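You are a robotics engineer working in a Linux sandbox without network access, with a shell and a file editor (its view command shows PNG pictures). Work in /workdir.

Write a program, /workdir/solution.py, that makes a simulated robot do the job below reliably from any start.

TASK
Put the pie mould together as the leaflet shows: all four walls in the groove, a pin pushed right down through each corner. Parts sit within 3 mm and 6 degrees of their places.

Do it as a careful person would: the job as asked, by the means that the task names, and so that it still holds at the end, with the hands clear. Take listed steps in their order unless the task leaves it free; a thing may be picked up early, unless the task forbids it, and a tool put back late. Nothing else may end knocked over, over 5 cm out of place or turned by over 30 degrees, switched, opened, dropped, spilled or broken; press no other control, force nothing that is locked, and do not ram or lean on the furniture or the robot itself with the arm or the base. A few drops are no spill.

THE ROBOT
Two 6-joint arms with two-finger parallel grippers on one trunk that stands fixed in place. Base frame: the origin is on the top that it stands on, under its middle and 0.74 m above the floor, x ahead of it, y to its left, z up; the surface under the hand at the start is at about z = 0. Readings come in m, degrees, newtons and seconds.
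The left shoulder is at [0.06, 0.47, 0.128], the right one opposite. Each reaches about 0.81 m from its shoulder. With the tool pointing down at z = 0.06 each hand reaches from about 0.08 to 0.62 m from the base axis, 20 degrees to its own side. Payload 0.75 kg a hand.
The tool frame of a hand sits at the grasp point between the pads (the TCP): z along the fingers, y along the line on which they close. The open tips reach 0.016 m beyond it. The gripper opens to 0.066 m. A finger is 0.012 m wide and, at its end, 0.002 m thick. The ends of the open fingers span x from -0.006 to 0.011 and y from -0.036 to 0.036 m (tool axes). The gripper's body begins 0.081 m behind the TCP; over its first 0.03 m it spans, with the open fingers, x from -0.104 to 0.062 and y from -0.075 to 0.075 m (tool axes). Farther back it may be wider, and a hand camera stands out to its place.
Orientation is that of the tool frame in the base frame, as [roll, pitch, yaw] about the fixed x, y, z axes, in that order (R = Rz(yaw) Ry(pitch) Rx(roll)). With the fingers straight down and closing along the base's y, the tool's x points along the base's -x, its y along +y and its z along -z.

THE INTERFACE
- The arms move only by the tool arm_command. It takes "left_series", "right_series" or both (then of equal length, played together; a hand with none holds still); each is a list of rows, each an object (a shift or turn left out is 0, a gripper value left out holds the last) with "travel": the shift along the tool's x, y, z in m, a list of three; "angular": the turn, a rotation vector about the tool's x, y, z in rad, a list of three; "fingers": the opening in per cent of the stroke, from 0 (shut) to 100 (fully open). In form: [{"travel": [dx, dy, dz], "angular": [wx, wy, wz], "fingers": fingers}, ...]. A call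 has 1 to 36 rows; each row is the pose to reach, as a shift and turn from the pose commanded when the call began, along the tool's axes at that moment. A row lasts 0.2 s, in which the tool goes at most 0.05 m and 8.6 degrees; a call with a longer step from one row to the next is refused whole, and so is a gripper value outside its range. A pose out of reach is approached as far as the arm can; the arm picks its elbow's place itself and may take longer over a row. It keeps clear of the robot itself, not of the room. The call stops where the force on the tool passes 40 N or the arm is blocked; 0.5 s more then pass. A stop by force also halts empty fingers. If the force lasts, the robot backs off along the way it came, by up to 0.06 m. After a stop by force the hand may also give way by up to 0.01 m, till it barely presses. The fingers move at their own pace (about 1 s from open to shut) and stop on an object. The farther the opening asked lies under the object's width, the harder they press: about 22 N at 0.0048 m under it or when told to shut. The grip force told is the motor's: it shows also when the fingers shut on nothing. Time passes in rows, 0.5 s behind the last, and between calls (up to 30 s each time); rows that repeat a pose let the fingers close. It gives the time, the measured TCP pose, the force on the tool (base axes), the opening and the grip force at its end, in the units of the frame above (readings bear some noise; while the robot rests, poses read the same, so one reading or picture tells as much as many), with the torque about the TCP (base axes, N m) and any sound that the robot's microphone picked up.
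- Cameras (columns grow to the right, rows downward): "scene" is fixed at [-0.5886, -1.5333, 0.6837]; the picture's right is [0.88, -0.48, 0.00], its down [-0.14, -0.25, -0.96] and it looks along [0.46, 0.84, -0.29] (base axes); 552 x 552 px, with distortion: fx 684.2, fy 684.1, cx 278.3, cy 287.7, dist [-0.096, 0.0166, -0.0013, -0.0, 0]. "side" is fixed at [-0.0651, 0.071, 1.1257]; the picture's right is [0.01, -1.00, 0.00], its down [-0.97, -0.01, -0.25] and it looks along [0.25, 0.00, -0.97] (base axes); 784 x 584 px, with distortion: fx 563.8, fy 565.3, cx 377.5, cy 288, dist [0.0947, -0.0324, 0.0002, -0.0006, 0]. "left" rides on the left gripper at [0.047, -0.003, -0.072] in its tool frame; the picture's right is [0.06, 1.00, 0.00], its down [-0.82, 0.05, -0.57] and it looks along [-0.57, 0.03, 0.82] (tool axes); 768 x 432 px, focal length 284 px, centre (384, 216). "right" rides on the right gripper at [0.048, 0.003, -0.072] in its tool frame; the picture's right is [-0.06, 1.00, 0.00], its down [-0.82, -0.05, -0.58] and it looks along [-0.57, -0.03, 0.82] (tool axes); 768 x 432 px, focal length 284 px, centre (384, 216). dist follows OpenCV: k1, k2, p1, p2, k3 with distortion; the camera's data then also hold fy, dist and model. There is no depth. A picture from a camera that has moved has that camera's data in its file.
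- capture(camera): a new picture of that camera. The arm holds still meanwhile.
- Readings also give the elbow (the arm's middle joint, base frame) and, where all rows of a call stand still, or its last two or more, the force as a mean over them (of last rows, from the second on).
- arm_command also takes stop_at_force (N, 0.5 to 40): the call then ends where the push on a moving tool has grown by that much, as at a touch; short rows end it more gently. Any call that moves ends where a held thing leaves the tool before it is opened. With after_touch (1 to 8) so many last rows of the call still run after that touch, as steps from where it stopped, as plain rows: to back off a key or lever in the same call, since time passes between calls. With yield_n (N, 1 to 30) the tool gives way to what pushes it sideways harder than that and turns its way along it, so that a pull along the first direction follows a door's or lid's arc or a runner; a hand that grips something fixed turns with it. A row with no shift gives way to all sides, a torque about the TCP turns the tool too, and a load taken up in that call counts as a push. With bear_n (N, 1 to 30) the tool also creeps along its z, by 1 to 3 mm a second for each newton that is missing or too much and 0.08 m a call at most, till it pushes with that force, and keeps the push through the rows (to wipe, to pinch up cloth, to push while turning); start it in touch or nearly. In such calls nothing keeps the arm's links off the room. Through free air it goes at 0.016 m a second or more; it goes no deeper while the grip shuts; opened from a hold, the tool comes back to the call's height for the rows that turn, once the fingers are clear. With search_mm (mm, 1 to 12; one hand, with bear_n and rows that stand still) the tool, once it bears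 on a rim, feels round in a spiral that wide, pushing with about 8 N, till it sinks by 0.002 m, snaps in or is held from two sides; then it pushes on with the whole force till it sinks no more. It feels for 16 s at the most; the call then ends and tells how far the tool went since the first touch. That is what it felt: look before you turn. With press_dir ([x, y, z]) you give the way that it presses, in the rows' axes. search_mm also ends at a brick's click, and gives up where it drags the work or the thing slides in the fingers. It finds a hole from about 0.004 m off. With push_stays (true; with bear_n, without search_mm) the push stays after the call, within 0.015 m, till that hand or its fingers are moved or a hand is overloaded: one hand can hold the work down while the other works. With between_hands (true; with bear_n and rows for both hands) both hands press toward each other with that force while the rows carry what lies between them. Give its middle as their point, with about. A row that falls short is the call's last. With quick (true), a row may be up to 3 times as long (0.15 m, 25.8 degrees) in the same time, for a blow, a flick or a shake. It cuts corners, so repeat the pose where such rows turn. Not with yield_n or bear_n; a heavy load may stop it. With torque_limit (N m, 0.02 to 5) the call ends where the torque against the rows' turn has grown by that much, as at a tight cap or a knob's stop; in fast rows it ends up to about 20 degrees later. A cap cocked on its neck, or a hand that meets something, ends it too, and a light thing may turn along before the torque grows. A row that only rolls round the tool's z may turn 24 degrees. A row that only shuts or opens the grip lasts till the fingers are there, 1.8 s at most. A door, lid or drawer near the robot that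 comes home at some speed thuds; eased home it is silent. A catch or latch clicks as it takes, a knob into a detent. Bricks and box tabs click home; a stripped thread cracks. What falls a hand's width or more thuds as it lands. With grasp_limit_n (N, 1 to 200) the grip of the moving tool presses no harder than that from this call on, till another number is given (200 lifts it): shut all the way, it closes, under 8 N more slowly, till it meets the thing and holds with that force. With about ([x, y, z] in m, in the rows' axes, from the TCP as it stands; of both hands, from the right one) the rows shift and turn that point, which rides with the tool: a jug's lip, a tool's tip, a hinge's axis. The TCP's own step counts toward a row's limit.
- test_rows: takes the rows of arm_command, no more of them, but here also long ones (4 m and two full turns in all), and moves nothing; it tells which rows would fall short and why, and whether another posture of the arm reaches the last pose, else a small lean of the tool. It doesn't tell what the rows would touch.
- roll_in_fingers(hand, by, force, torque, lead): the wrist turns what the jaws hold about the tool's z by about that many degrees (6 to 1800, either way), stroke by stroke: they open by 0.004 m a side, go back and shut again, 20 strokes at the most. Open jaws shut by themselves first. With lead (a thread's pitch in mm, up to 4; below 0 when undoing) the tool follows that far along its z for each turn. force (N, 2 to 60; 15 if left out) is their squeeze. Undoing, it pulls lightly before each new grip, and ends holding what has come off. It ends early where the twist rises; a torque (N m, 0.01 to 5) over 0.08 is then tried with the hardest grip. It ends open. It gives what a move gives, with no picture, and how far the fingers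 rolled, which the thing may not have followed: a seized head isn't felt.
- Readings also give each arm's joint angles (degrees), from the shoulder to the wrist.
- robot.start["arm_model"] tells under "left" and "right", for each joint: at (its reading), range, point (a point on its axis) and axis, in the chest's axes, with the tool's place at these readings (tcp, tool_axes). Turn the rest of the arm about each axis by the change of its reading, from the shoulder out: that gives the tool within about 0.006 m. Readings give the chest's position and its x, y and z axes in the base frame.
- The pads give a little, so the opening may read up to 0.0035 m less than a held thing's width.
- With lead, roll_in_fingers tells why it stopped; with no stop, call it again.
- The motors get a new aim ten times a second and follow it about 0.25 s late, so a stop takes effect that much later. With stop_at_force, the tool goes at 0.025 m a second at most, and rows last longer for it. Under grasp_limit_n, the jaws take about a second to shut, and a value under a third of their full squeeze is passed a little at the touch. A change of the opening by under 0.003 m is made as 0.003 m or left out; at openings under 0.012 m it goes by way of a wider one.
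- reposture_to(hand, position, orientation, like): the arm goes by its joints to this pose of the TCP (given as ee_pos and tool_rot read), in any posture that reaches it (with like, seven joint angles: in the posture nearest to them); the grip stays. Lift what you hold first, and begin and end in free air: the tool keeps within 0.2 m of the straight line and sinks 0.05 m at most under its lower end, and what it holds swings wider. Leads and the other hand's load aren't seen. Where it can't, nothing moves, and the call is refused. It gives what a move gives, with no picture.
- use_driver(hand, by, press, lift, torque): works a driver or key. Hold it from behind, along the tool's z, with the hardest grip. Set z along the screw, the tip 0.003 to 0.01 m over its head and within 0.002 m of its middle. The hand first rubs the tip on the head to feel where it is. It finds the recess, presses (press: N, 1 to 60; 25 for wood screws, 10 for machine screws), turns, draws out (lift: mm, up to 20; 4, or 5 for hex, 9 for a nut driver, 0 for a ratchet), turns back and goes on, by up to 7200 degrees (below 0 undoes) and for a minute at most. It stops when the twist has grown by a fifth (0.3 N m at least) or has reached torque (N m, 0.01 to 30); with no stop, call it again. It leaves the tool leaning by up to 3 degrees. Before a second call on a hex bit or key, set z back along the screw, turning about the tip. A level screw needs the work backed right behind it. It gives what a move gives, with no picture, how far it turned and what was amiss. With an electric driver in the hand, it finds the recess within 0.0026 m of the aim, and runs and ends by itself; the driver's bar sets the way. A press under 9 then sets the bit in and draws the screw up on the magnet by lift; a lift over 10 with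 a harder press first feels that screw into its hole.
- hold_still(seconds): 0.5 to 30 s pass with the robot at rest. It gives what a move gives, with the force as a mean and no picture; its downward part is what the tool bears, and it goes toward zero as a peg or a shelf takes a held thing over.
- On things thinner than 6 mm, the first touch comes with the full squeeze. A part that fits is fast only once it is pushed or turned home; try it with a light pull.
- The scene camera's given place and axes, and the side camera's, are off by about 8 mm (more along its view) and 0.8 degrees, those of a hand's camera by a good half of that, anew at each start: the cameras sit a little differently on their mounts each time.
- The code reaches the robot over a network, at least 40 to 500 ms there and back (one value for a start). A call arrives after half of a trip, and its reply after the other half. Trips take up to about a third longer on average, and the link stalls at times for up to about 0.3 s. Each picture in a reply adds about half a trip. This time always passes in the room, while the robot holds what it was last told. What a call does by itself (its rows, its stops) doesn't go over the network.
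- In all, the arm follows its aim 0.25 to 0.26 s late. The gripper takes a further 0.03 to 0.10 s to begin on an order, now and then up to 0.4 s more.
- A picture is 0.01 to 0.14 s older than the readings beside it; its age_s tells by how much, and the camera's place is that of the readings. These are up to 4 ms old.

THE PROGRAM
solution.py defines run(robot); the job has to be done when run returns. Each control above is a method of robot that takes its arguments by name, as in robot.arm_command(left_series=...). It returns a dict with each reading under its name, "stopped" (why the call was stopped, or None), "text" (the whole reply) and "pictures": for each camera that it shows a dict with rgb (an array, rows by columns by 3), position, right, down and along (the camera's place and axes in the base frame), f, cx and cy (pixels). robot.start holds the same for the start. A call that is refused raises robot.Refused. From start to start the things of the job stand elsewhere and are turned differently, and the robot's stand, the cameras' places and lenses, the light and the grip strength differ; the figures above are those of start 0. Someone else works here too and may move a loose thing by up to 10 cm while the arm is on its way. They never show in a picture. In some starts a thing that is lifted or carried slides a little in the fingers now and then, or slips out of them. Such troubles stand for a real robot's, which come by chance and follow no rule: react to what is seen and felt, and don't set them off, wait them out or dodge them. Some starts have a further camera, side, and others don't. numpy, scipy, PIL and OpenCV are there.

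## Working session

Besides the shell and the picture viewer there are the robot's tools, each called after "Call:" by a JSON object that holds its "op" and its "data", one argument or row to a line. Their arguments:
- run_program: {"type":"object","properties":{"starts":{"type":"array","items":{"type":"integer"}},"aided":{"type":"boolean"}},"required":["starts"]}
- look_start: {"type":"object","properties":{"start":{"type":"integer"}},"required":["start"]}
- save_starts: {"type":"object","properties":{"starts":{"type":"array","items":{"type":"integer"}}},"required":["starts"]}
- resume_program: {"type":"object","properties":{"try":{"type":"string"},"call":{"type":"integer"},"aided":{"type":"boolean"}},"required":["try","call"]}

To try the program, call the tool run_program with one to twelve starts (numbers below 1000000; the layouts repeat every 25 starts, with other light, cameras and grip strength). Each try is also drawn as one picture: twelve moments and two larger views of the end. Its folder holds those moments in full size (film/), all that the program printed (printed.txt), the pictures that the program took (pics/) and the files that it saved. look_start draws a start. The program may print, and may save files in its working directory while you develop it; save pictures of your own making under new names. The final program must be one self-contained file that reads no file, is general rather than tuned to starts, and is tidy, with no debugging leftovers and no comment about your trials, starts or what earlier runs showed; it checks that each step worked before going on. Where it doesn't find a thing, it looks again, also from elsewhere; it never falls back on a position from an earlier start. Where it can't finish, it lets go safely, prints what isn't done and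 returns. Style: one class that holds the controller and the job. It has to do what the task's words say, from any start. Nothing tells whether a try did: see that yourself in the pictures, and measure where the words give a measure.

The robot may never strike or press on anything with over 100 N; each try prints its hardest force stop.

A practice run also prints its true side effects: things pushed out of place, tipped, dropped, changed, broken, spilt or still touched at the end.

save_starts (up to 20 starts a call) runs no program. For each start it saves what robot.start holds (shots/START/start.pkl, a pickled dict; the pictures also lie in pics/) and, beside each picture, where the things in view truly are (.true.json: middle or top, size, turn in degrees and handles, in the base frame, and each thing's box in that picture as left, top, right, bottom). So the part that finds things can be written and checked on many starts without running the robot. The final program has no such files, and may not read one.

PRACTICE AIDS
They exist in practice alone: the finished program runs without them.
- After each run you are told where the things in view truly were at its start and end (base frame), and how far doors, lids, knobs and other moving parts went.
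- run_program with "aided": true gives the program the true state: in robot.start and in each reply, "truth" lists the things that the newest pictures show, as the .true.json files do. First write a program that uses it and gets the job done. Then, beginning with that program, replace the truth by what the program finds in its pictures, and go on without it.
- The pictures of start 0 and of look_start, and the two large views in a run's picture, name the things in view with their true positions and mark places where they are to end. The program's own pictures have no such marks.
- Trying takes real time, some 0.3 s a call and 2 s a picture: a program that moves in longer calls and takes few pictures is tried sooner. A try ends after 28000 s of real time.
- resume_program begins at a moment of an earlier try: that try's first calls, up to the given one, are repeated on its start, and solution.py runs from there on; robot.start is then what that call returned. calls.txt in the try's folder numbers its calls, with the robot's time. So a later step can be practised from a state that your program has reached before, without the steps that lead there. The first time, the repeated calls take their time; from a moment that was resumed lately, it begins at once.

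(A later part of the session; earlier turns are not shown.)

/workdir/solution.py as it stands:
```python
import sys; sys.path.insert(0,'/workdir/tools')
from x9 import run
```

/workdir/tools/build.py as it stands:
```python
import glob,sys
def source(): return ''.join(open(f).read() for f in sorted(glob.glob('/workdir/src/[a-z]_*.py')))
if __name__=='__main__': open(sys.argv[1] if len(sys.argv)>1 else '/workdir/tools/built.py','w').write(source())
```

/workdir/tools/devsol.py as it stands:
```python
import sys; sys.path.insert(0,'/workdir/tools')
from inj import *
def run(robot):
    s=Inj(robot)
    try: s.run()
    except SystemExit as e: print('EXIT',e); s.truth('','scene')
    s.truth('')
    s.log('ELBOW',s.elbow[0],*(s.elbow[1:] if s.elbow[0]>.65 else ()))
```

```bash
cd /workdir; cat src/f_plan.py src/g_find.py
```

```text
    # ------------------------------------------------------------ planning

    def obstacles(self, without=()):
        loads = [arm.load for arm in self.arms.values()]
        return ROBOT_PARTS + [(self.pose(name) @ SHAPES[thing.model].lean, SHAPES[thing.model].bounds, 0.0)
                              for name, thing in self.things.items()
                              if thing.model not in (None, 'fingers', 'mouth') and name not in loads and name not in without]

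    def balls(self, hand):
        """The balls of a gripper and of the lower edge of what it holds."""
        arm = self.arms[hand]
        balls = hand_balls(arm.opening)
        if arm.load:
            (low, _, _), (high, _, _) = SHAPES[self.things[arm.load].model].bounds
            points = carry(self.between(hand, arm.load), np.outer(np.linspace(low, high, 9), X))
            balls = np.vstack([balls, np.c_[points, np.full(len(points), 0.025)]])
        return balls

    def travel(self, hand, goal, opening=None):
        """Swing to a pose, over or round whatever is in the way."""
        start, end = backward(hand, self.pose(hand)), backward(hand, goal)
        length = max(norm(self.pose(hand)[:3, 3] - goal[:3, 3]) / 0.022, np.abs(end - start).max() / (6 * DEG))
        shares = np.sin(np.linspace(0, math.pi / 2, int(length * 1.3) + 4)[1:]) ** 2
        plain = np.array([forward(hand, start + share * (end - start)) for share in shares])
        arch = np.sin(shares * math.pi)[:, None] ** 0.6
        inward = (SHOULDERS[hand] - plain[:, :3, 3]) * (1, 1, 0)
        ways = [(lift, pull) for lift in (0, 0.02, 0.04, 0.07, 0.11) for pull in (0, 0.15, 0.3)]
        routes = np.array([plain] * len(ways))
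        for route, (lift, pull) in zip(routes, ways):
            route[:, :3, 3] += arch * (lift * Z + pull * inward)
        costs = (crowding(routes, self.balls(hand), self.obstacles()) + strain(hand, routes)).sum(1) + np.dot(ways, (10, 3))
        return self.follow(hand, [self.joints_for(hand, pose) for pose in routes[costs.argmin()]], opening)

    def park(self, hand):
        """Bring a hand back to its own side, clear of the other's work."""
        if self.miss(hand, RESTS[hand]) > 0.06:
            self.travel(hand, RESTS[hand])

    def awkwardness(self, hand, places, kind, obstacles, hover=None):
        """For places of a part, the cost of holding it there and above: axes for the tilt and the side are added."""
        holds = np.array([[side @ pointing_down(kind.grasp, 0, tilt) for side in (frame(), HALF_TURN)] for tilt in TILTS])
        low = places[..., None, None, :, :] @ holds
        high, balls = frame((hover or kind.hover) * Z) @ low, hand_balls(kind.opening)
        costs = strain(hand, high) + crowding(low, balls, obstacles) + crowding(high, balls, obstacles)
        return costs + TILTS[:, None] * 0.6, holds

    def choose_grasp(self, hand, part, seat):
        """The tool's pose on a part that suits both where the part is and where it goes."""
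        kind, obstacles = KINDS[self.things[part].model], self.obstacles([part])
        here, holds = self.awkwardness(hand, self.pose(part), kind, obstacles, 0.105)
        there, _ = self.awkwardness(hand, self.pose('base') @ seat, kind, obstacles)
        costs = here + there.min(1, keepdims=True)
        return holds[np.unravel_index(costs.argmin(), costs.shape)]

    def site_costs(self, sites):
        """How hard it would be to build the mould with its base at each of these poses."""
        obstacles, costs = self.obstacles(self.family('base')), 0
        for model, kind in KINDS.items():
            seated, _ = self.awkwardness(self.hands[model], sites[:, None] @ np.array(kind.seats), kind, obstacles)
            costs = costs + seated.min((2, 3)).max(1)
        return costs

    def family(self, name):
        return [name] + [other for other, thing in self.things.items() if thing.parent == name and thing.model in KINDS]

    def plan_slide(self):
        """The hand, its pose on the base's lip and the base's way to a better site; None if it lies well enough."""
        start, obstacles = self.pose('base'), self.obstacles(self.family('base'))
        best, plan = self.site_costs(start[None])[0] - 0.5, None
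        if best < 0.5:
            return None
        x, y, yaw = start[0, 3], start[1, 3], yaw_of(start)
        moves = np.array([(to_x - x, to_y - y, swing) for to_x in np.arange(0.1, max(x, 0.2) + 0.01, 0.015)
                          for to_y in np.arange(-0.09, 0.091, 0.015) for swing in np.radians(np.arange(-90, 91, 10))])
        sites = np.array([level(x + dx, y + dy, 0, yaw + swing) for dx, dy, swing in moves])
        rim = oblong(106, 51, 7, 0, step=20)[:, :3]
        rim = np.c_[np.vstack([rim, np.array([(a * 106, b * 51, 7) for a in (1, -1) for b in (1, -1)]) * MM]), np.full(len(rim) + 4, 0.016)]
        costs = self.site_costs(sites) + 3 * crowding(sites, rim, obstacles) + 3 * norm(moves[:, :2], axis=1) + 0.3 * np.abs(moves[:, 2])
        shares, allowed = np.linspace(0, 1, 37), crowding(start, rim, obstacles)
        lips = np.array([side @ pointing_down((0, -0.0435, 0.021), facing) for side in (frame(), HALF_TURN) for facing in (0, math.pi)])
        for index in np.argsort(costs)[:60]:
            dx, dy, swing = moves[index]
            for bow, timing in [(bow, timing) for bow in (0, 0.03, 0.06) for timing in (1, 0.5, 2)]:
                way = np.array([level(x + s * dx + bow * math.sin(s * math.pi), y + s * dy, 0, yaw + swing * s ** timing) for s in shares])
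                cost = costs[index] + 3 * max(crowding(way, rim, obstacles).max() - allowed, 0) + 3 * bow
                for hand in [hand for hand in HANDS if cost < best and not self.arms[hand].load]:
                    held = way[:, None] @ lips
                    effort = (strain(hand, frame(0.03 * Z) @ held) + crowding(held, hand_balls(0.01), obstacles)).max(0)
                    if cost + 0.5 * effort.min() < best:
                        best, plan = cost + 0.5 * effort.min(), (hand, lips[effort.argmin()], way)
        return plan

    # ------------------------------------------------------------ finding things

    def stock(self, station):
        """The walls that are fitted together with a rack; parts in other stations may lean, and are measured apart."""
        return self.family(station)[1:] if station.endswith('rack') else []

    def contents(self, station):
        """The shapes that make up a station, with their poses in it; a store not seen before is taken to be full."""
        if station in self.things:
            return [(self.things[name].model, self.between(station, name)) for name in self.family(station)]
        return [(station, frame())] + [(model, slot) for model, kind in KINDS.items() if kind.store == station for slot in kind.slots]

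    def search(self, view, station, known, xs, ys, yaws=np.radians(np.arange(0, 180, 7.5))):
        """The best fit of a station to a view, anywhere on a grid that the known stations leave free; or None."""
        camera, slope = self.pose(view.camera), self.sensitivity(view.camera, None)
        others = [(model, self.between(view.camera, name) @ within) for name in known for model, within in self.contents(name)]
        others += [(self.things[arm.load].model, self.between(view.camera, arm.load)) for arm in self.arms.values() if arm.load]
        tilt = math.sqrt(np.trace(slope[3:5] @ self.cover @ slope[3:5].T) / 2) / DEG
        cells, results = np.array([(x, y, 0) for x in xs for y in ys]), []
        for name in known:
            cells = cells[(np.abs(carry(inv(self.pose(name)), cells)) > SHAPES[name].bounds[1] + 0.02).any(1)]
        for place, colour in likely_places(view, camera, station, cells, yaws, 4):
            if colour > 0.35:
                ray = inv(place)[:3] @ camera[:, 3]
                height = np.r_[0, 0, 1, place[1, 3], -place[0, 3], 0] @ slope
                depth = np.r_[ray / ray[2], 0, 0, 0] * math.sqrt(height @ self.cover @ height)
                cover = np.diag(spread((10, 10, 0.5), (tilt, tilt, 5)) ** 2) + np.outer(depth, depth)
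                result = fit(view, inv(camera) @ place, self.contents(station), others, cover)
                seen = camera @ result.pose
                foot = camera[:3, 3] + (seen - camera)[:3, 3] * camera[2, 3] / (camera - seen)[2, 3]
                result.place, result.merit = level(*foot[:2], 0, yaw_of(seen)), colour + result.match
                results += [result] if result.match > 0.33 and result.seen > 40 else []
        return max(results, key=lambda result: result.merit, default=None)

    def put_on_table(self, station, place):
        """Enter a station at a place, the same way round as before, or for the first time with all its parts."""
        if station in self.things:
            place = max((place, place @ HALF_TURN), key=lambda pose: np.trace(pose[:2, :2].T @ self.pose(station)[:2, :2]))
        parts = [] if station in self.things else self.contents(station)[1:]
        self.attach(station, None, place, STATION_ERROR, station)
        for number, (model, slot) in enumerate(parts):
            part, play = f'{model} {number + 1}', KINDS[model].play
            self.attach(part, station, slot, play, model)
            self.things[part].slot, self.things[part].haunts = slot, itertools.repeat((station, slot, play))

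    def views(self):
        """Views of the table: from the side camera, where there is one, and then from ever more lookouts of the hands."""
        for number, (hand, lookout) in enumerate(LOOKOUTS * 2):
            if number % 4 == 0 and 'side' in self.robot.start['pictures']:
                yield self.look('side')
            self.park(OTHER[hand])
            self.travel(hand, lookout, None if self.arms[hand].load else STROKE)
            yield self.look(hand)

    def find(self, stations, cameras=()):
        """Look until these stations are found and these cameras have been used; be less choosy with each view."""
        missing, unused, best = list(stations), {camera + ' camera' for camera in cameras}, {}
        for hand in HANDS:
            self.park(hand)
        for count, view in enumerate(self.views()):
            known = [name for name in STATIONS if name in self.things and name not in missing]
            for name in known:
                self.observe(view, name, self.stock(name), 0.45)
            found = {name: self.search(view, name, known, np.arange(-0.1, 0.44, 0.01), np.arange(-0.5, 0.5, 0.01)) for name in missing}
            for name in sorted(filter(found.get, found), key=lambda name: -found[name].merit):
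                place, least = found[name].place, max(1.3 - 0.05 * count, 0.88)
                if name in self.things and norm((self.pose(name) - place)[:2, 3]) < 0.012:
                    least -= 0.3
                if found[name].merit > least and all(norm((self.pose(other) - place)[:2, 3]) > 0.07 for other in known):
                    self.put_on_table(name, place)
                    if self.observe(view, name, self.stock(name)).good:
                        missing.remove(name)
                        known.append(name)
            leaflet = self.search(view, 'leaflet', [], np.arange(0.3, 0.6, 0.01), np.arange(-0.35, 0.35, 0.01),
                                  np.radians(np.arange(-130, -49, 4))) if cameras else None
            if leaflet and leaflet.merit > best.get('leaflet', 0.9):
                best['leaflet'] = leaflet.merit
                self.attach('leaflet', None, leaflet.place, np.zeros(6), 'leaflet')
            unused.discard(view.camera)
            if not missing and not unused:
                return
        raise RuntimeError('not found: ' + ', '.join(missing))

    def locate(self, view, station):
        """Observe a station on arriving over it. It may have been moved meanwhile: then find it anew and start over."""
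        before, group = self.pose(station), self.stock(station)
        steps = np.arange(-0.12, 0.125, 0.008)
        found = self.search(view, station, [name for name in STATIONS if name != station], before[0, 3] + steps, before[1, 3] + steps)
        rival = found.match - 0.08 if found and found.merit > 1.15 and norm((found.place - before)[:2, 3]) > 0.015 else 0
        if self.observe(view, station, group, max(0.28, rival)).good:
            return
        if found and found.merit > 1.1:
            self.put_on_table(station, found.place)
            if self.observe(view, station, group).good:
                if norm((self.pose(station) - before)[:2, 3]) < 0.015:
                    return
                raise RuntimeError(f'the {station} has been moved')
        self.mislaid.add(station)
        raise RuntimeError(f'the {station} is not where it was')
```

```bash
cd /workdir; sed -n 1,250p src/h_job.py
```

```text
    # ------------------------------------------------------------ handling parts

    def kind(self, part):
        return KINDS[self.things[part].model]

    def rise(self, hand, height, pace=0.008):
        self.follow(hand, self.line(hand, frame(height * Z) @ self.pose(hand), pace), free=False)

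    def inspect(self, hand, station, parts=(), first=False):
        """Look at a station, which may have been nudged, and at some parts; tell which of those were recognised."""
        view = self.look(hand)
        self.doubt(station, NUDGE * (1 if first else 0.6))
        result = None if first else self.observe(view, station, self.stock(station), 0.36)
        if first or not result.good and result.seen > 20:
            self.locate(view, station)
        return {part for part in parts if self.observe(view, part, least=0.3, mishaps=self.mishaps(hand, part)).good}

    def mishaps(self, hand, part):
        """What may have become of a part unnoticed: slid in the fingers, come down in the groove, or caught above it."""
        held, mishaps = part == self.arms[hand].load, []
        seat = min(self.kind(part).seats, key=lambda seat: norm(self.offset(part, seat)[:3]))
        error = self.offset(part, seat)
        if self.things[part].model != 'pin' and norm(error[:3]) < 0.014:
            for one, other in ((0, 0),) if held else itertools.product((0, GROOVE_DEPTH), repeat=2):
                pitch = (one - other) / (2 * self.kind(part).half)
                rest = seat @ motion(error * (0, 1, 0, 1, 0, 1) + (0, 0, (one + other) / 2, 0, pitch, 0))
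                mishaps.append((nearer(self.between(part, 'base') @ rest), SLIDE * 0.3 if held else PERCH))
        return mishaps + [(frame(), SLIDE)] * held

    def approach(self, hand, station, goal, heights, parts=(), opening=None):
        """Come down over a goal, a function of the estimate, looking again at each height; tell which parts showed each time."""
        self.park(OTHER[hand])
        self.travel(hand, frame(heights[0] * Z) @ goal(), opening)
        return self.inspect(hand, station, parts, first=True) & self.descend(hand, station, goal, heights[1:], parts)

    def descend(self, hand, station, goal, heights, parts):
        seen = set(parts)
        for height in heights:
            self.settle(hand, frame(height * Z) @ goal(), 2.5 * MM, pace=0.008)
            seen &= self.inspect(hand, station, parts)
        return seen

    def take_hold(self, hand, part, grasp):
        """Shut the fingers on a part, which then lies flat between them."""
        arm, kind = self.arms[hand], self.kind(part)
        self.grip(hand, 0, 6)
        if not HELD_WIDTH[0] < arm.width < HELD_WIDTH[1]:
            raise RuntimeError(f'the fingers missed {part}')
        within = self.between(hand, part)
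        rotation = turn(Y * turn_vector(within[:3, :3] @ grasp[:3, :3])[1]) @ grasp[:3, :3].T
        centre = carry(within, kind.grasp) * (1, 0, 1)
        self.attach(part, hand, frame(centre - rotation @ kind.grasp, rotation), spread((1.5, 0.6, 1.5), (1, 2, 1)),
                    pivot=frame(rotation=rotation))
        self.doubt(hand, spread(0.5, 0.3))
        arm.load = part

    def lose(self, part):
        """Forget where a part is. It is to be looked for in its seat and in its slot, the nearer of them first."""
        thing, kind, last = self.things[part], self.kind(part), self.pose(part)
        seat = next(seat for model, seat in self.vacancies() if model == thing.model)
        haunts = [('base', seat, 3 * kind.play), (kind.store, thing.slot, 2 * kind.play)]
        thing.haunts = itertools.cycle(sorted(haunts, key=lambda haunt: norm((self.pose(haunt[0]) @ haunt[1] - last)[:2, 3])))
        self.attach(part, None, NOWHERE, np.zeros(6))

    def fetch(self, hand, part, seat):
        """Take a part from the next place where it may stand."""
        self.put_back(hand)
        station, place, play = next(self.things[part].haunts)
        self.attach(part, station, place, play)
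        kind, grasp = self.kind(part), self.choose_grasp(hand, part, seat)

        def goal():
            return self.pose(part) @ grasp

        if not self.approach(hand, station, goal, (kind.clear + 0.05, kind.clear), [part], kind.opening):
            self.attach(part, None, NOWHERE, np.zeros(6))
            raise RuntimeError(f'{part} is not to be seen in the {station}')
        self.descend(hand, station, goal, [0.002], [part])
        self.trim(hand, goal(), 0 * Z)
        self.take_hold(hand, part, grasp)
        self.doubt(station, NUDGE)
        self.rise(hand, 0.055, 0.005)
        self.doubt(part, SLIDE)
        self.observe(self.look(hand), part, least=0.3)
        self.rise(hand, 0.05, 0.015)

    def goal_for(self, hand, place):
        """The tool's pose that puts what it holds at a place."""
        return place @ self.between(self.arms[hand].load, hand)

    def face(self, hand, place):
        """The held part fits a place either way round: count the handier way as its own."""
        goals = np.array([self.goal_for(hand, place @ side) for side in (frame(), HALF_TURN)])
        if (strain(hand, goals) + crowding(goals, hand_balls(0), self.obstacles())).argmin():
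            thing = self.things[self.arms[hand].load]
            thing.after = thing.after @ HALF_TURN

    def offset(self, part, seat, station='base'):
        """How a part lies against its seat: shifts and turns along the seat's axes."""
        return six_of(nearer(inv(seat) @ self.between(station, part)))

    def lower(self, hand, goal, stir=0.0):
        """Go down into contact, stirring the foot of the held part round by so much; the arm gives, and the part may shift."""
        load = self.arms[hand].load
        path = np.array(self.line(hand, goal, 0.0025))
        if stir:
            shares = np.linspace(0, 1, 31)[1:, None]
            angles, radii = shares * 10 * math.pi, stir * np.minimum(1, np.minimum(0.4 + 2 * shares, 6 - 6 * shares))
            circling = radii * np.c_[np.cos(angles), np.sin(angles), 0 * angles] @ self.wrist_steps(hand, self.between(hand, load)[:3, 3]).T
            path = self.arms[hand].q + shares * (path[-1] - self.arms[hand].q) + circling
        self.follow(hand, path, free=False)
        self.doubt(hand, spread(0.5, 0.3))
        self.doubt(load, SLIDE * 0.3 + spread((0, 0.3, 0), (0.5, 0, 0.5)))

    def aim(self, hand, goal):
        """Bring the foot of the held part exactly over its place at a goal."""
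        self.trim(hand, goal, self.between(hand, self.arms[hand].load)[:3, 3])

    def put_back(self, hand):
        """Return the held part, if there is one, to its slot in the store."""
        arm = self.arms[hand]
        if not arm.load:
            return
        part, kind, slot = arm.load, self.kind(arm.load), self.things[arm.load].slot

        def goal(up=0.0):
            return self.goal_for(hand, frame(up * Z) @ self.pose(kind.store) @ slot)

        self.face(hand, goal(0.03) @ self.between(hand, part))
        for _ in range(4):
            self.doubt(part, SLIDE)
            self.approach(hand, kind.store, goal, (0.115, 0.07, kind.rim + 0.008), [part])
            self.aim(hand, goal(kind.rim + 0.006))
            self.lower(hand, goal(kind.rim - 0.008), 0.0 if kind is KINDS['pin'] else STIR)
            self.lower(hand, goal(0.008))
            self.inspect(hand, kind.store, [part])
            error = self.offset(part, slot, kind.store)
            if error[2] < 0.012 and norm(error[:2]) < 0.005:
                self.lower(hand, goal())
                self.attach(part, kind.store, slot, kind.play)
                arm.load, self.things[part].haunts = None, itertools.repeat((kind.store, slot, kind.play))
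                self.grip(hand, kind.opening)
                return self.rise(hand, kind.clear + 0.012)
            self.rise(hand, 0.06)
        raise RuntimeError(f'{part} does not go back into the {kind.store}')

    # ------------------------------------------------------------ the steps of the job

    def slide_base(self, hand, lip, way):
        """Pinch the base by its outer lip and slide it along a way."""
        self.approach(hand, 'base', lambda: self.pose('base') @ lip, (0.1, 0.05, 0.018), opening=0.011)
        goal = self.pose('base') @ lip
        self.trim(hand, frame(0.018 * Z) @ goal, 0.012 * Z)
        self.follow(hand, self.line(hand, goal, 0.003), free=False)
        self.grip(hand, 0)
        if not 0.003 < self.arms[hand].width < 0.009:
            raise RuntimeError('the fingers missed the lip of the base')
        held = self.between('base', hand)
        self.follow(hand, [self.joints_for(hand, pose @ held) for pose in way[1:]], free=False)
        now = self.pose(hand) @ inv(held)
        self.attach('base', None, level(now[0, 3], now[1, 3], 0, yaw_of(now)), STATION_ERROR * 0.3)
        self.grip(hand, 0.011)
        self.rise(hand, 0.1)
        self.inspect(hand, 'base', first=True)

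    def seat_wall(self, hand, wall, seat):
        """Lower the held wall into the groove; a long one comes in from the side, past the short ones' knuckles."""
        kind = self.kind(wall)
        aside = 0.009 if kind is KINDS['long wall'] else 0.0

        def goal(out, up):
            return self.goal_for(hand, self.pose('base') @ seat @ frame((0, out, up)))

        self.face(hand, self.pose('base') @ frame(0.03 * Z) @ seat)
        self.doubt(wall, SLIDE)
        self.approach(hand, 'base', lambda: goal(aside, 0), (kind.hover, (kind.hover + 0.02) / 2, 0.02), [wall])
        if aside:
            self.aim(hand, goal(aside, 0.02))
            self.follow(hand, self.line(hand, goal(0, 0.018), 0.0015))
            self.inspect(hand, 'base', [wall])
        self.aim(hand, goal(0, 0.016))
        self.lower(hand, goal(0, 0.003), STIR)
        self.lower(hand, goal(0, -0.002))
        self.leave_upright(hand, wall, seat)

    def height_off(self, wall, seat):
        """How far the higher end of a wall is above the floor of the groove."""
        error = self.offset(wall, seat)
        return error[2] + abs(error[4]) * self.kind(wall).half

    def leave_upright(self, hand, wall, seat):
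        """Bring a wall that is held in the groove right down and upright, and let go in two stages so that it stays so.

        The far end of a long wall is out of sight; pulling the wall against the near socket takes it off the far one."""
        pull = 0.07 * (inv(seat) @ self.between('base', hand))[0, 3] if self.kind(wall) is KINDS['long wall'] else 0.0
        for attempt in range(5):
            self.inspect(hand, 'base', [wall])
            error, down = self.offset(wall, seat), self.height_off(wall, seat) < 5.5 * MM
            if not down and attempt > 1:
                raise RuntimeError(f'{wall} does not go down into the groove')
            if down and not pull and (abs(error[3]) < 1.0 * DEG or attempt == 4):
                break
            if down:
                foot, pull = frame(error[:3] * (1, 1, 0) + pull * X), 0.0
            else:
                foot = frame(-2 * MM * Z)
            self.lower(hand, self.goal_for(hand, self.pose('base') @ seat @ foot), 0.0 if down else 1.5 * STIR)
        arm, foot = self.arms[hand], seat @ frame(np.clip(error[:3], -MM, MM))
        above, arm.load = inv(self.pose('base')) @ self.goal_for(hand, self.pose('base') @ foot), None
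        self.seated[wall] = seat
        self.stand(wall, np.clip(error[0], -MM, MM))
        self.grip(hand, 0.006)
        self.inspect(hand, 'base')
        self.trim(hand, self.pose('base') @ above, 0 * Z)
        self.grip(hand, 0.02)
        self.rise(hand, self.kind(wall).clear + 0.012)

    def stand(self, wall, along, perch=(0, 0)):
        """Enter a wall as standing in the groove, where it is free to lean; a perch is the height and pitch it is caught at."""
        place = self.seated[wall] @ motion((along, 0, perch[0], 0, perch[1], 0))
        self.attach(wall, 'base', place, FREE_LEAN)

    def walls_at(self, seat):
        """The short and the long wall that meet at a corner."""
        return [min((wall for wall in self.seated if self.things[wall].model == model),
                    key=lambda wall: norm((self.seated[wall] - seat)[:2, 3])) for model in ('short wall', 'long wall')]

    def loose_walls(self):
        pinned = {wall for part, seat in self.seated.items() if self.things[part].model == 'pin' for wall in self.walls_at(seat)}
        return [part for part in self.seated if self.things[part].model != 'pin' and part not in pinned]

    def oversee(self, hand, parts):
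        """Look along the whole mould from above, from both ends if need be; tell which parts were recognised."""
        lookouts = np.array([self.pose('base') @ side @ pointing_down((-0.075, 0, 0.19)) for side in (frame(), HALF_TURN)])
        costs, seen = strain(hand, lookouts) + crowding(lookouts, hand_balls(STROKE), self.obstacles()), set()
        self.park(OTHER[hand])
        for index in np.argsort(costs):
            if seen != set(parts) and costs[index] < costs.min() + 3:
                self.travel(hand, lookouts[index], STROKE)
                seen |= self.inspect(hand, 'base', [part for part in parts if part not in seen], first=True)
        return seen

    def straighten_walls(self, hand, some):
        """Stand up the walls that have tipped inward in the groove, and then those of some that have tipped outward."""
        for _ in range(5):
            walls = self.loose_walls()
            for wall in walls:
                self.stand(wall, self.offset(wall, self.seated[wall])[0])
            seen = self.oversee(OTHER[hand] if self.arms[hand].load else hand, walls)
```

```bash
cd /workdir; sed -n 251,480p src/h_job.py; cat tools/xl5.py tools/inj.py tools/summ.py
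```

```text
            leans = {wall: self.offset(wall, self.seated[wall])[3] for wall in seen}
            tipped = [wall for wall in seen if leans[wall] > TIPPED or wall in some and leans[wall] < -TIPPED
                      or self.height_off(wall, self.seated[wall]) > 5 * MM]
            if not tipped:
                return
            self.straighten(max(tipped, key=leans.get))

    def straighten(self, wall):
        """Take a tipped wall by its top with the handier hand, preferably a free one, and stand it up."""
        kind, seat, obstacles = self.kind(wall), self.seated[wall], self.obstacles(self.loose_walls())
        options = {hand: self.awkwardness(hand, self.pose('base') @ seat, kind, obstacles) for hand in HANDS}
        hand = min(HANDS, key=lambda hand: options[hand][0].min() + (2 if self.arms[hand].load else 0))
        costs, holds = options[hand]
        grasp = holds[np.unravel_index(costs.argmin(), costs.shape)]
        self.put_back(hand)

        def goal():
            return self.pose('base') @ seat @ grasp

        self.doubt(wall, FREE_LEAN)
        self.approach(hand, 'base', goal, (kind.clear + 0.012, 0.002), [wall], 0.044)
        self.trim(hand, goal(), 0 * Z)
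        self.stand(wall, self.offset(wall, seat)[0], self.offset(wall, seat)[[2, 4]])
        self.take_hold(hand, wall, grasp)
        if kind is KINDS['long wall'] or not any(self.kind(other) is KINDS['long wall'] for other in self.seated):
            del self.seated[wall]
        self.leave_upright(hand, wall, seat)

    def leans(self, hand, walls):
        """Look at the base and, anew, at those of these walls that are loose; tell how far each of them leans inward."""
        loose = [wall for wall in walls if wall in self.loose_walls()]
        for wall in loose:
            self.stand(wall, self.offset(wall, self.seated[wall])[0])
        seen = self.inspect(hand, 'base', loose)
        return [self.offset(wall, self.seated[wall])[3] if wall in seen else 0.0 for wall in walls]

    def spot_mouth(self, view, seat, within):
        """Where the mouth of the top knuckle at a corner is, against the point of a seated pin; None if it is not seen."""
        self.attach('mouth', 'base', seat @ frame(MOUTH_HEIGHT * Z), spread((within, within, 0.3), 0.1), 'mouth')
        return (self.between('base', 'mouth') - seat)[:3, 3] if self.observe(view, 'mouth', least=0.42).good else None

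    def find_mouth(self, view, seat):
        mouth = self.spot_mouth(view, seat, 2.5)
        if mouth is None:
            raise RuntimeError('the mouth of the corner is not to be seen')
        return mouth

    def measure_pin(self, hand, pin, seat):
        """Hold the pin in front of the base's plain floor, and find how it hangs in the fingers."""
        facing = -(inv(self.pose('base')) @ self.goal_for(hand, self.pose('base') @ seat))[0, 0]
        for x, y in itertools.islice(self.backdrops, 3):
            over = frame((-x * seat[0, 3] - 0.03 * facing, -y * seat[1, 3], 0)) @ seat
            self.doubt(pin, SLIDE * 0.3)
            if pin in self.approach(hand, 'base', lambda: self.goal_for(hand, self.pose('base') @ over), (0.107,), [pin]):
                view = self.look(hand)
                swing = pin_swing(view, self.between(view.camera, pin))
                if swing is not None:
                    self.things[pin].after = self.things[pin].after @ swing
                    return
        raise RuntimeError(f'the point of {pin} is not to be seen')

    def enter_pin(self, hand, pin, seat):
        """Dip the point of the held pin into the top knuckle of a corner; tell whether it went in."""
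        def goal(shift):
            return self.goal_for(hand, self.pose('base') @ frame(shift) @ seat)

        self.measure_pin(hand, pin, seat)
        self.settle(hand, goal(0.104 * Z), 2.5 * MM, pace=0.012)
        if abs(self.leans(hand, self.walls_at(seat))[1]) > TIPPED + 0.6 * DEG:
            raise RuntimeError('a long wall has tipped')
        self.follow(hand, self.line(hand, goal(self.find_mouth(self.look(hand), seat) * (1, 1, 0) + 0.088 * Z), 0.004))
        entry = goal(self.find_mouth(self.look(hand), seat) + np.sign(seat[:3, 3]) * (-0.7 * MM, 0.7 * MM, 0))
        point = self.between(hand, pin)[:3, 3]
        self.trim(hand, entry, point, dip=True)
        q, lowered = self.arms[hand].q, self.dipped(hand, point, carry(entry, point)[2] - 0.012)[0]
        self.follow(hand, [q + share * (lowered - q) for share in eased(7)], free=False)
        view = self.look(hand)
        self.find_mouth(view, seat)
        mouth = self.between(pin, 'mouth')[:3, 3]
        return norm(mouth[:2]) < 4 * MM and mouth[2] > 6.5 * MM and threaded(view, self.between(view.camera, 'mouth'))

    def seat_pin(self, hand, pin, seat):
        """Feed the held pin through both knuckles of a corner and push it down to its seat."""
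        short = self.walls_at(seat)[0]
        self.face(hand, self.pose('base') @ frame(0.05 * Z) @ seat)
        for _ in range(3):
            if self.enter_pin(hand, pin, seat):
                break
            self.rise(hand, 0.03)
        else:
            raise RuntimeError(f'{pin} does not find the corner')
        entry, lean = self.between('base', 'mouth')[:3, 3] - seat[:3, 3], self.leans(hand, [short])[0]
        for up, share in ((0.052, 0.5), (0.033, 0.0), (-0.004, 0.0)):
            outward = np.clip(-0.03 * lean - 0.7 * MM, -0.7 * MM, 2.5 * MM) if up > 0 else 0.0
            for stir in (0.0, 0.7 * STIR):
                shift = entry * (share, share, 0) + outward * np.sign(seat[0, 3]) * X + up * Z
                self.lower(hand, self.goal_for(hand, self.pose('base') @ frame(shift) @ seat), stir)
                lean = self.leans(hand, [short])[0]
                if self.offset(pin, seat)[2] < up + 6.5 * MM:
                    break
            else:
                raise RuntimeError(f'{pin} does not go down')
            if up < 0.04 and abs(lean) > TIPPED + DEG:
                raise RuntimeError(f'{pin} has missed the lower knuckle')
        self.arms[hand].load, self.seated[pin] = None, seat
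        self.attach(pin, 'base', seat, np.zeros(6))
        self.grip(hand, 0.016)
        self.rise(hand, 0.04)
        self.check_pin(hand, pin)

    def check_pin(self, hand, pin):
        """See from just above that a pin is right down in its corner, turned as it should be, and that no mouth gapes beside it."""
        seat = self.seated[pin]
        self.attach(pin, 'base', seat, spread((1.5, 1.5, 3), (1, 1, 5)))
        seen = self.inspect(hand, 'base', [pin]) or self.inspect(hand, 'base', [pin])
        error, mouth = self.offset(pin, seat), self.spot_mouth(self.look(hand), seat, 4)
        if not seen or error[2] > 3 * MM or abs(error[5]) > 4.2 * DEG or mouth is not None and norm(mouth[:2]) > 4.5 * MM:
            del self.seated[pin]
            self.lose(pin)
            raise RuntimeError(f'{pin} is not home in its corner')

    # ------------------------------------------------------------ the job

    def vacancies(self):
        """The seats that are still empty, in the order of the leaflet, each with its kind of part."""
        return [(model, seat) for model, kind in KINDS.items() for seat in kind.seats
                if not any(seat is taken for taken in self.seated.values())]

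    def survey(self):
        """Get to know the cameras and the table, and share the work out between the hands."""
        for hand in HANDS:
            self.follow(hand, self.line(hand, RESTS[hand]))
        for hand in HANDS:
            self.calibrate(hand)
        self.find(STATIONS, HANDS)
        self.hands = {model: 'left' if self.pose(kind.store)[1, 3] > 0 else 'right' for model, kind in KINDS.items()}

    def install(self, model, seat):
        """Put a part of a kind into a seat, after whatever has to be found or set right first."""
        if not self.hands:
            self.survey()
        if self.mislaid:
            self.find(self.mislaid)
            self.mislaid.clear()
        parts = [name for name, thing in self.things.items() if thing.model == model and name not in self.seated]
        hand = next((hand for hand in HANDS if self.arms[hand].load in parts), self.hands[model])
        if self.things[parts[0]].parent in (None, 'base'):
            self.fetch(hand, parts[0], seat)
        for _ in range(2 if len(self.seated) <= 2 else 0):
            plan = self.plan_slide()
            if plan:
                self.slide_base(*plan)
        if model != 'short wall' and self.loose_walls():
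            self.straighten_walls(hand, self.walls_at(seat) if model == 'pin' else [])
        if self.arms[hand].load not in parts:
            self.fetch(hand, parts[0], seat)
        (self.seat_pin if model == 'pin' else self.seat_wall)(hand, self.arms[hand].load, seat)

    def review(self, pin):
        """Come back to a pin, which the later work may have shaken round or up."""
        hand, seat = self.hands['pin'], self.seated[pin]
        grasp = self.choose_grasp(hand, pin, seat)
        self.approach(hand, 'base', lambda: self.pose('base') @ seat @ grasp, (0.06, 0.04), opening=0.025)
        self.check_pin(hand, pin)

    def assemble(self):
        while self.vacancies():
            self.install(*self.vacancies()[0])
        for pin in [part for part in self.seated if self.things[part].model == 'pin'][:-1]:
            self.review(pin)

    def lay_down(self, hand):
        """Bring what a hand still holds down to the table beside the hand's shoulder, and let go."""
        if self.arms[hand].load:
            spots = np.array([pointing_down((x, SIDES[hand] * y, self.kind(self.arms[hand].load).grasp[2] + 0.004))
                              for x in (0.22, 0.26, 0.3) for y in np.arange(0.1, 0.56, 0.03)])
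            spot = spots[(crowding(spots, self.balls(hand), self.obstacles()) + strain(hand, spots)).argmin()]
            self.travel(hand, frame(0.11 * Z) @ spot)
            self.follow(hand, self.line(hand, spot, 0.008), free=False)
            self.arms[hand].load = None
            self.grip(hand, 0.04)
            self.rise(hand, 0.12)

    def back_off(self, hand):
        """After a setback, take a hand straight up out of the work with what it holds, unless that is locked in."""
        arm = self.arms[hand]
        if arm.load in self.seated:
            self.stand(arm.load, 0.0)
            arm.load = None
        elif arm.load and arm.width < HELD_WIDTH[0]:
            self.lose(arm.load)
            arm.load = None
        if not arm.load and arm.opening < 0.01:
            self.grip(hand, 0.02)
        height, clear = self.pose(hand)[2, 3], self.kind(arm.load).grasp[2] + 0.1 if arm.load else 0.16
        if height < clear:
            self.rise(hand, clear - height)

    def attempt(self, step, *arguments):
        """Carry out a step, and back off after a setback; tell whether it went well."""
        try:
            step(*arguments)
            return True
        except (RuntimeError, ValueError, self.robot.Refused) as setback:
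            print(f'Setback: {setback}.')
        for hand in HANDS * 2 if step != self.back_off else ():
            self.attempt(self.back_off, hand)
        return False

    def run(self):
        done = any(self.attempt(self.assemble) for _ in range(PATIENCE))
        for hand in HANDS:
            for step in (self.put_back, self.lay_down, self.park):
                self.attempt(step, hand)
        missing = ', '.join(model for model, _ in self.vacancies())
        print('The mould is together.' if done else f'Not put in: {missing}.' if missing else 'The pins are in, but not checked.')


def run(robot):
    MouldJob(robot).run()
from dv import *
from lay import things as lay_things
def put_stations(s,L,sig=.3):
    t=lay_things(L)
    for n,k in (('base','mould base'),('narrow rack',)*2,('wide rack',)*2,('pin block',)*2):
        if k in t: p=level(*t[k][0]['centre'][:2],0,t[k][0]['yaw']*DEG)
        else:
            w={'pin block':'corner pin','wide rack':'long mould wall','narrow rack':'short mould wall'}[k]
            q=np.array([x['centre'][:2] for x in t[w]]); p=level(*q.mean(0),0,t[w][0]['yaw']*DEG)
        s.attach(n,None,p,STATION_ERROR*sig,n)
    for m,k in KINDS.items():
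        for i,slot in enumerate(k.slots): s.attach(f'{m} {i}',k.store,slot,k.play,m)
    if 'leaflet' in t and 'leaflet' in SHAPES:
        x=t['leaflet'][0]; s.attach('leaflet',None,level(*x['centre'][:2],0,x['yaw']*DEG),STATION_ERROR*.1,'leaflet')
    s.hands={m:'left' if s.pose(k.store)[1,3]>0 else 'right' for m,k in KINDS.items()}
class Fake:
    def __init__(s,i): s.start=pickle.load(open(f'/workdir/shots/{i}/start.pkl','rb'))
class Counted:
    def __init__(s,r): s.r=r; s.calls=0; s.start=r.start; s.Refused=r.Refused; s.last=None
    def __getattr__(s,k):
        f=getattr(s.r,k)
        def g(**a): s.calls+=1; s.last=f(**a); return s.last
        return g
class Dev(MouldJob):
    n=0; quiet=False; step=''
    def __init__(s,robot): MouldJob.__init__(s,Counted(robot) if hasattr(robot,'Refused') else robot)
    def command(s,*a,**k):
        r=MouldJob.command(s,*a,**k)
        q=s.arms[a[0]].q; s.elbow=max(getattr(s,'elbow',(0,)),(round(abs(SHOULDERS[a[0]][1]+.3*math.sin(q[1])*math.sin(q[0])),3),s.step,s.robot.calls))
        if 'leant' in s.robot.last['text']: s.log('LEANT',[l for l in s.robot.last['text'].split('\n') if 'leant' in l])
        if not r:
            t=s.robot.last['text']; s.log(f'HALT #{s.robot.calls}',s.robot.last['stopped'],[l[:400] for l in t.split('\n') if 'reach' in l])
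        return r
    def observe(s,view,name,group=(),least=.33,**k):
        before=s.between(view.camera,name); t=time.time()
        slope=s.sensitivity(view.camera,name); rec=dict(cam=view.camera,at=view.pose[:3,3],name=name,pose=before,cover=slope@s.cover@slope.T+np.diag(spread(.1,.04)**2),step=s.step,parent=s.things[name].parent,
            members=[(s.things[m].model,s.between(name,m)) for m in (name,*group)],others=[(t_.model,s.between(view.camera,o)) for o,t_ in s.things.items() if t_.model and o!=name and o not in group])
        s.depth=getattr(s,'depth',0)+1; r=MouldJob.observe(s,view,name,group,least,**k); s.depth-=1
        if s.depth: s.log('  MISHAP',name); return r
        rec.update(match=r.match,result=r.pose,n=getattr(view,'n',s.n+1)); pickle.dump(rec,open('fits.pkl','ab'))
        if not hasattr(view,'im'): s.n+=1; view.im=canvas(view); view.n=s.n
        members=[(s.things[m].model,s.between(name,m)) for m in (name,*group)]
        others=[(t_.model,s.between(view.camera,o)) for o,t_ in s.things.items() if t_.model and o!=name and o not in group]
        dots(view.im,view,r.pose,members,others); cv2.imwrite(f'o{view.n:03d}.jpg',view.im)
        s.log(f'  o{view.n} {view.camera[0]} {name} m {r.match:.2f} n {r.seen:.0f} |x| {norm(r.x):.1f} d',mm(six_of(inv(before)@r.pose)).round(1),'' if r.good else 'BAD')
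        return r
    def log(s,*a): print(*a,file=open('log.txt','a'))
    def follow(s,hand,path,*a,**k):
        r=MouldJob.follow(s,hand,path,*a,**k); A=s.arms[hand]; P=forward(hand,A.q); G=forward(hand,path[-1])
        s.log(f'    f {hand[0]} {len(path)} err',mm(np.r_[carry(P,Z*.08)-carry(G,Z*.08),turn_vector(P[:3,:3]@G[:3,:3].T)]).round(1),A.force,A.width,f'z {P[2,3]:.3f} e {A.q[2]/DEG:.0f}','' if r else 'STOP')
        return r
    def grip(s,hand,*a,**k):
        MouldJob.grip(s,hand,*a,**k); s.log('   grip',hand[0],a,s.arms[hand].width,s.arms[hand].force)
    def trim(s,h,goal,point,*a,**k):
        r=MouldJob.trim(s,h,goal,point,*a,**k); P=s.pose(h)
        s.log('   trim',mm(np.r_[carry(P,point)-carry(goal,point),turn_vector(P[:3,:3]@goal[:3,:3].T)]).round(1)); return r
    def inspect(s,hand,station,parts=(),*a,**k):
        r=MouldJob.inspect(s,hand,station,parts,*a,**k)
        for p in parts if station=='base' else ():
            s.log('REL',p,min((mm(s.offset(p,seat)).round(1) for seat in KINDS[s.things[p].model].seats),key=lambda e:norm(e[:2])))
        return r
    def enter_pin(s,hand,pin,seat):
        r=MouldJob.enter_pin(s,hand,pin,seat); s.log('ENTER',r,(s.between(pin,'mouth')[:3,3]*1000).round(1) if 'mouth' in s.things else ''); return r
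    def measure_pin(s,hand,pin,seat):
        a=s.between(hand,pin); MouldJob.measure_pin(s,hand,pin,seat); s.log('SWING',mm(six_of(inv(a)@s.between(hand,pin))).round(1))
    def search(s,view,station,*a,**k):
        r=MouldJob.search(s,view,station,*a,**k)
        s.log('  search',view.camera[0],station,r and f'merit {r.merit:.2f} m {r.match:.2f} n {r.seen:.0f} at {(r.place[:2,3]*1000).round()} {yaw_of(r.place)/DEG:.0f}'); return r
    def attempt(s,step,*a):
        def g(*a):
            try: step(*a)
            except Exception as e:
                s.log('!! SETBACK',e,f'#{s.robot.calls}'); s.truth('')
                if not isinstance(e,RuntimeError): import traceback; s.log(traceback.format_exc())
                raise
        return MouldJob.attempt(s,step if step==s.back_off else g,*a)
    def truth(s,name,c='side'):
        t=[(x['name'][:5],x['centre'],x['yaw'],x['tilt']) for x in s.robot.capture(camera=c).get('truth',[]) if name in x['name']] if 'truth' in s.robot.start else None; s.log('truth',name,t); return t
    def tilts(s):
        if 'truth' in s.robot.start:
            b=s.pose('base')[:2,3]
            s.log('TILTS',[(x['name'][:5],x['centre'],x['tilt']) for x in s.robot.capture(camera='side').get('truth',[]) if 'wall' in x['name'] and norm(x['centre'][:2]-b)<.12])
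def _trace(n):
    f=getattr(MouldJob,n)
    def g(s,*a,**k):
        if n in('put_back','lay_down') and not s.arms[a[0]].load: return
        s.step=n; s.log('>>',n,*[x for x in a if isinstance(x,(str,list))],f'#{s.robot.calls}'); r=f(s,*a,**k)
        if n in ('seat_wall','straighten','oversee'): s.tilts()
        return r
    setattr(Dev,n,g)
for _n in ('slide_base','fetch','seat_wall','seat_pin','straighten','put_back','oversee','find','lay_down','check_pin'): _trace(_n)
from xl5 import *
PLAN=json.load(open('/workdir/tools/inject.json'))
class Inj(Dev):
    def __init__(s,robot):
        Dev.__init__(s,robot); s.todo=list(PLAN.get(os.getcwd().split('start')[-1],[]))
        if s.due('noside'): s.robot.start=dict(s.robot.start,pictures={k:v for k,v in s.robot.start['pictures'].items() if k!='side'})
    def due(s,k):
        if k in s.todo: s.todo.remove(k); s.log('INJECT',k); return True
    def fumble(s,hand):
        A=s.arms[hand]; load,A.load=A.load,None
        s.grip(hand,.02); s.rise(hand,.05); s.grip(hand,0); A.load=load; s.grip(hand,0)
    def lower(s,hand,*a,**k):
        Dev.lower(s,hand,*a,**k)
        if s.step in('seat_wall','seat_pin') and s.due('fumble '+s.arms[hand].load): s.fumble(hand)
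    def check_pin(s,hand,pin):
        Dev.check_pin(s,hand,pin)
        if s.due('redo '+pin): del s.seated[pin]; s.lose(pin); raise RuntimeError('injected')
    def install(s,model,seat):
        if s.hands and 'quit' in s.todo:
            h=s.hands[model]
            if not s.arms[h].load: s.fetch(h,model+' 2',seat)
            raise RuntimeError('quit')
        Dev.install(s,model,seat)
    def put_back(s,hand):
        if s.arms[hand].load and s.due('noput'): raise RuntimeError('noput')
        Dev.put_back(s,hand)
import sys,glob,re,math
import numpy as np
def check(T):
    b=[t for t in T if t[0]=='mould']
    if not b: return 'no base'
    c,a=np.array(b[0][1]),math.radians(b[0][2]); R=np.array([[math.cos(a),math.sin(a),0],[-math.sin(a),math.cos(a),0],[0,0,1]]); out={}; bad=[]
    for n,p,y,t in T:
        nom={'short':(92,0,44),'long ':(0,37,44),'corne':(92,37,58)}.get(n)
        if nom:
            q=R@(np.array(p)-c*(1,1,0))*1000; e=np.linalg.norm(np.abs(q)-nom); dy=abs((y-b[0][2]-(90 if n=='short' else 0)+90)%180-90)
            out.setdefault(n,[]).append((e,dy,t))
            if e>2.9 or dy>5 or t>2: bad.append(f'{n}{q.round().astype(int)} yaw{dy:.0f} tilt{t}')
    n=sum(map(len,out.values())); m=np.max(sum(out.values(),[]),0)
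    return ('OK' if not bad and n==8 else f'FAIL n{n} {bad[:3]}')+f' {m[0]:.1f}/{m[1]:.0f}/{m[2]:.0f}'
if __name__=='__main__':
  for d in sorted(glob.glob(f'/workdir/runs/{sys.argv[1]}*'),key=lambda d:int(d.split('start')[1])):
    L=open(d+'/log.txt').read().split('\n'); step=''; ev=[]
    for l in L:
        if l.startswith('>>'): step=l[3:]
        if l.startswith('!!'): ev.append(f'[{step}: {l[11:]}]')
    c=lambda k:sum(l.startswith('>> '+k) for l in L); k=lambda k:sum(k in l for l in L)
    T=[l for l in L if l.startswith('truth')][-1]; T=eval(T[T.index('['):]) if '[' in T else []
    print(d.split('start')[1],check(T),'slide',c('slide_base'),'str',c('straighten'),'back',c('put_back'),'BAD',k('BAD'),'mis',k('MISHAP'),'halt',k('HALT'),'noent',k('ENTER False'),'leant',k('LEANT'),*[l[6:] for l in L if l.startswith('ELBOW')],*[e[:90] for e in ev[:5]])
```

```bash
cd /workdir; cp tools/devsol.py solution.py; echo '{"114":["noside"],"119":["noside"],"121":["noside"]}' > tools/inject.json; cat tools/dv.py | head -30
```

```text
import sys,json,pickle,time,glob,os
sys.path.insert(0,'/workdir/tools')
from mont import mont
from build import source
_src=source(); open('built_used.py','w').write(_src); exec(compile(_src,os.path.abspath('built_used.py'),'exec'))
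np.set_printoptions(precision=2,suppress=True,linewidth=200)
def pic(f):
    j=json.load(open(f[:-4]+'.json')); j['rgb']=cv2.imread(f)[...,::-1]; return j
def canvas(view,sc=2):
    im=np.clip(view.image[...,:3],0,255).astype('u1')[...,::-1].copy()
    im[view.blocked>0]=(im[view.blocked>0]*.7+(50,0,0)).astype('u1')
    return cv2.resize(im,None,fx=sc,fy=sc,interpolation=cv2.INTER_CUBIC)
def dots(im,view,pose,members,others,sc=2):
    s=samples_of(view,pose,members,others); o,c=find_edges(view,s,1.5)
    for u,oo,cc,v in zip(s.uv,o,c,in_sight(view,s.uv)):
        if v:
            u=(u+.5)*sc-.5
            cv2.circle(im,(int(u[0]*8),int(u[1]*8)),7,(0,255,0) if cc>.25 and abs(oo)<1 else (255,0,255),-1,cv2.LINE_AA,3)
    return im
def mm(six): return np.r_[six[:3]*1000,six[3:]/DEG].round(2)
def rpose(r,h): return frame(r[h+'_ee_pos'],Rotation.from_euler('xyz',r[h+'_tool_rot'],degrees=True).as_matrix())
```

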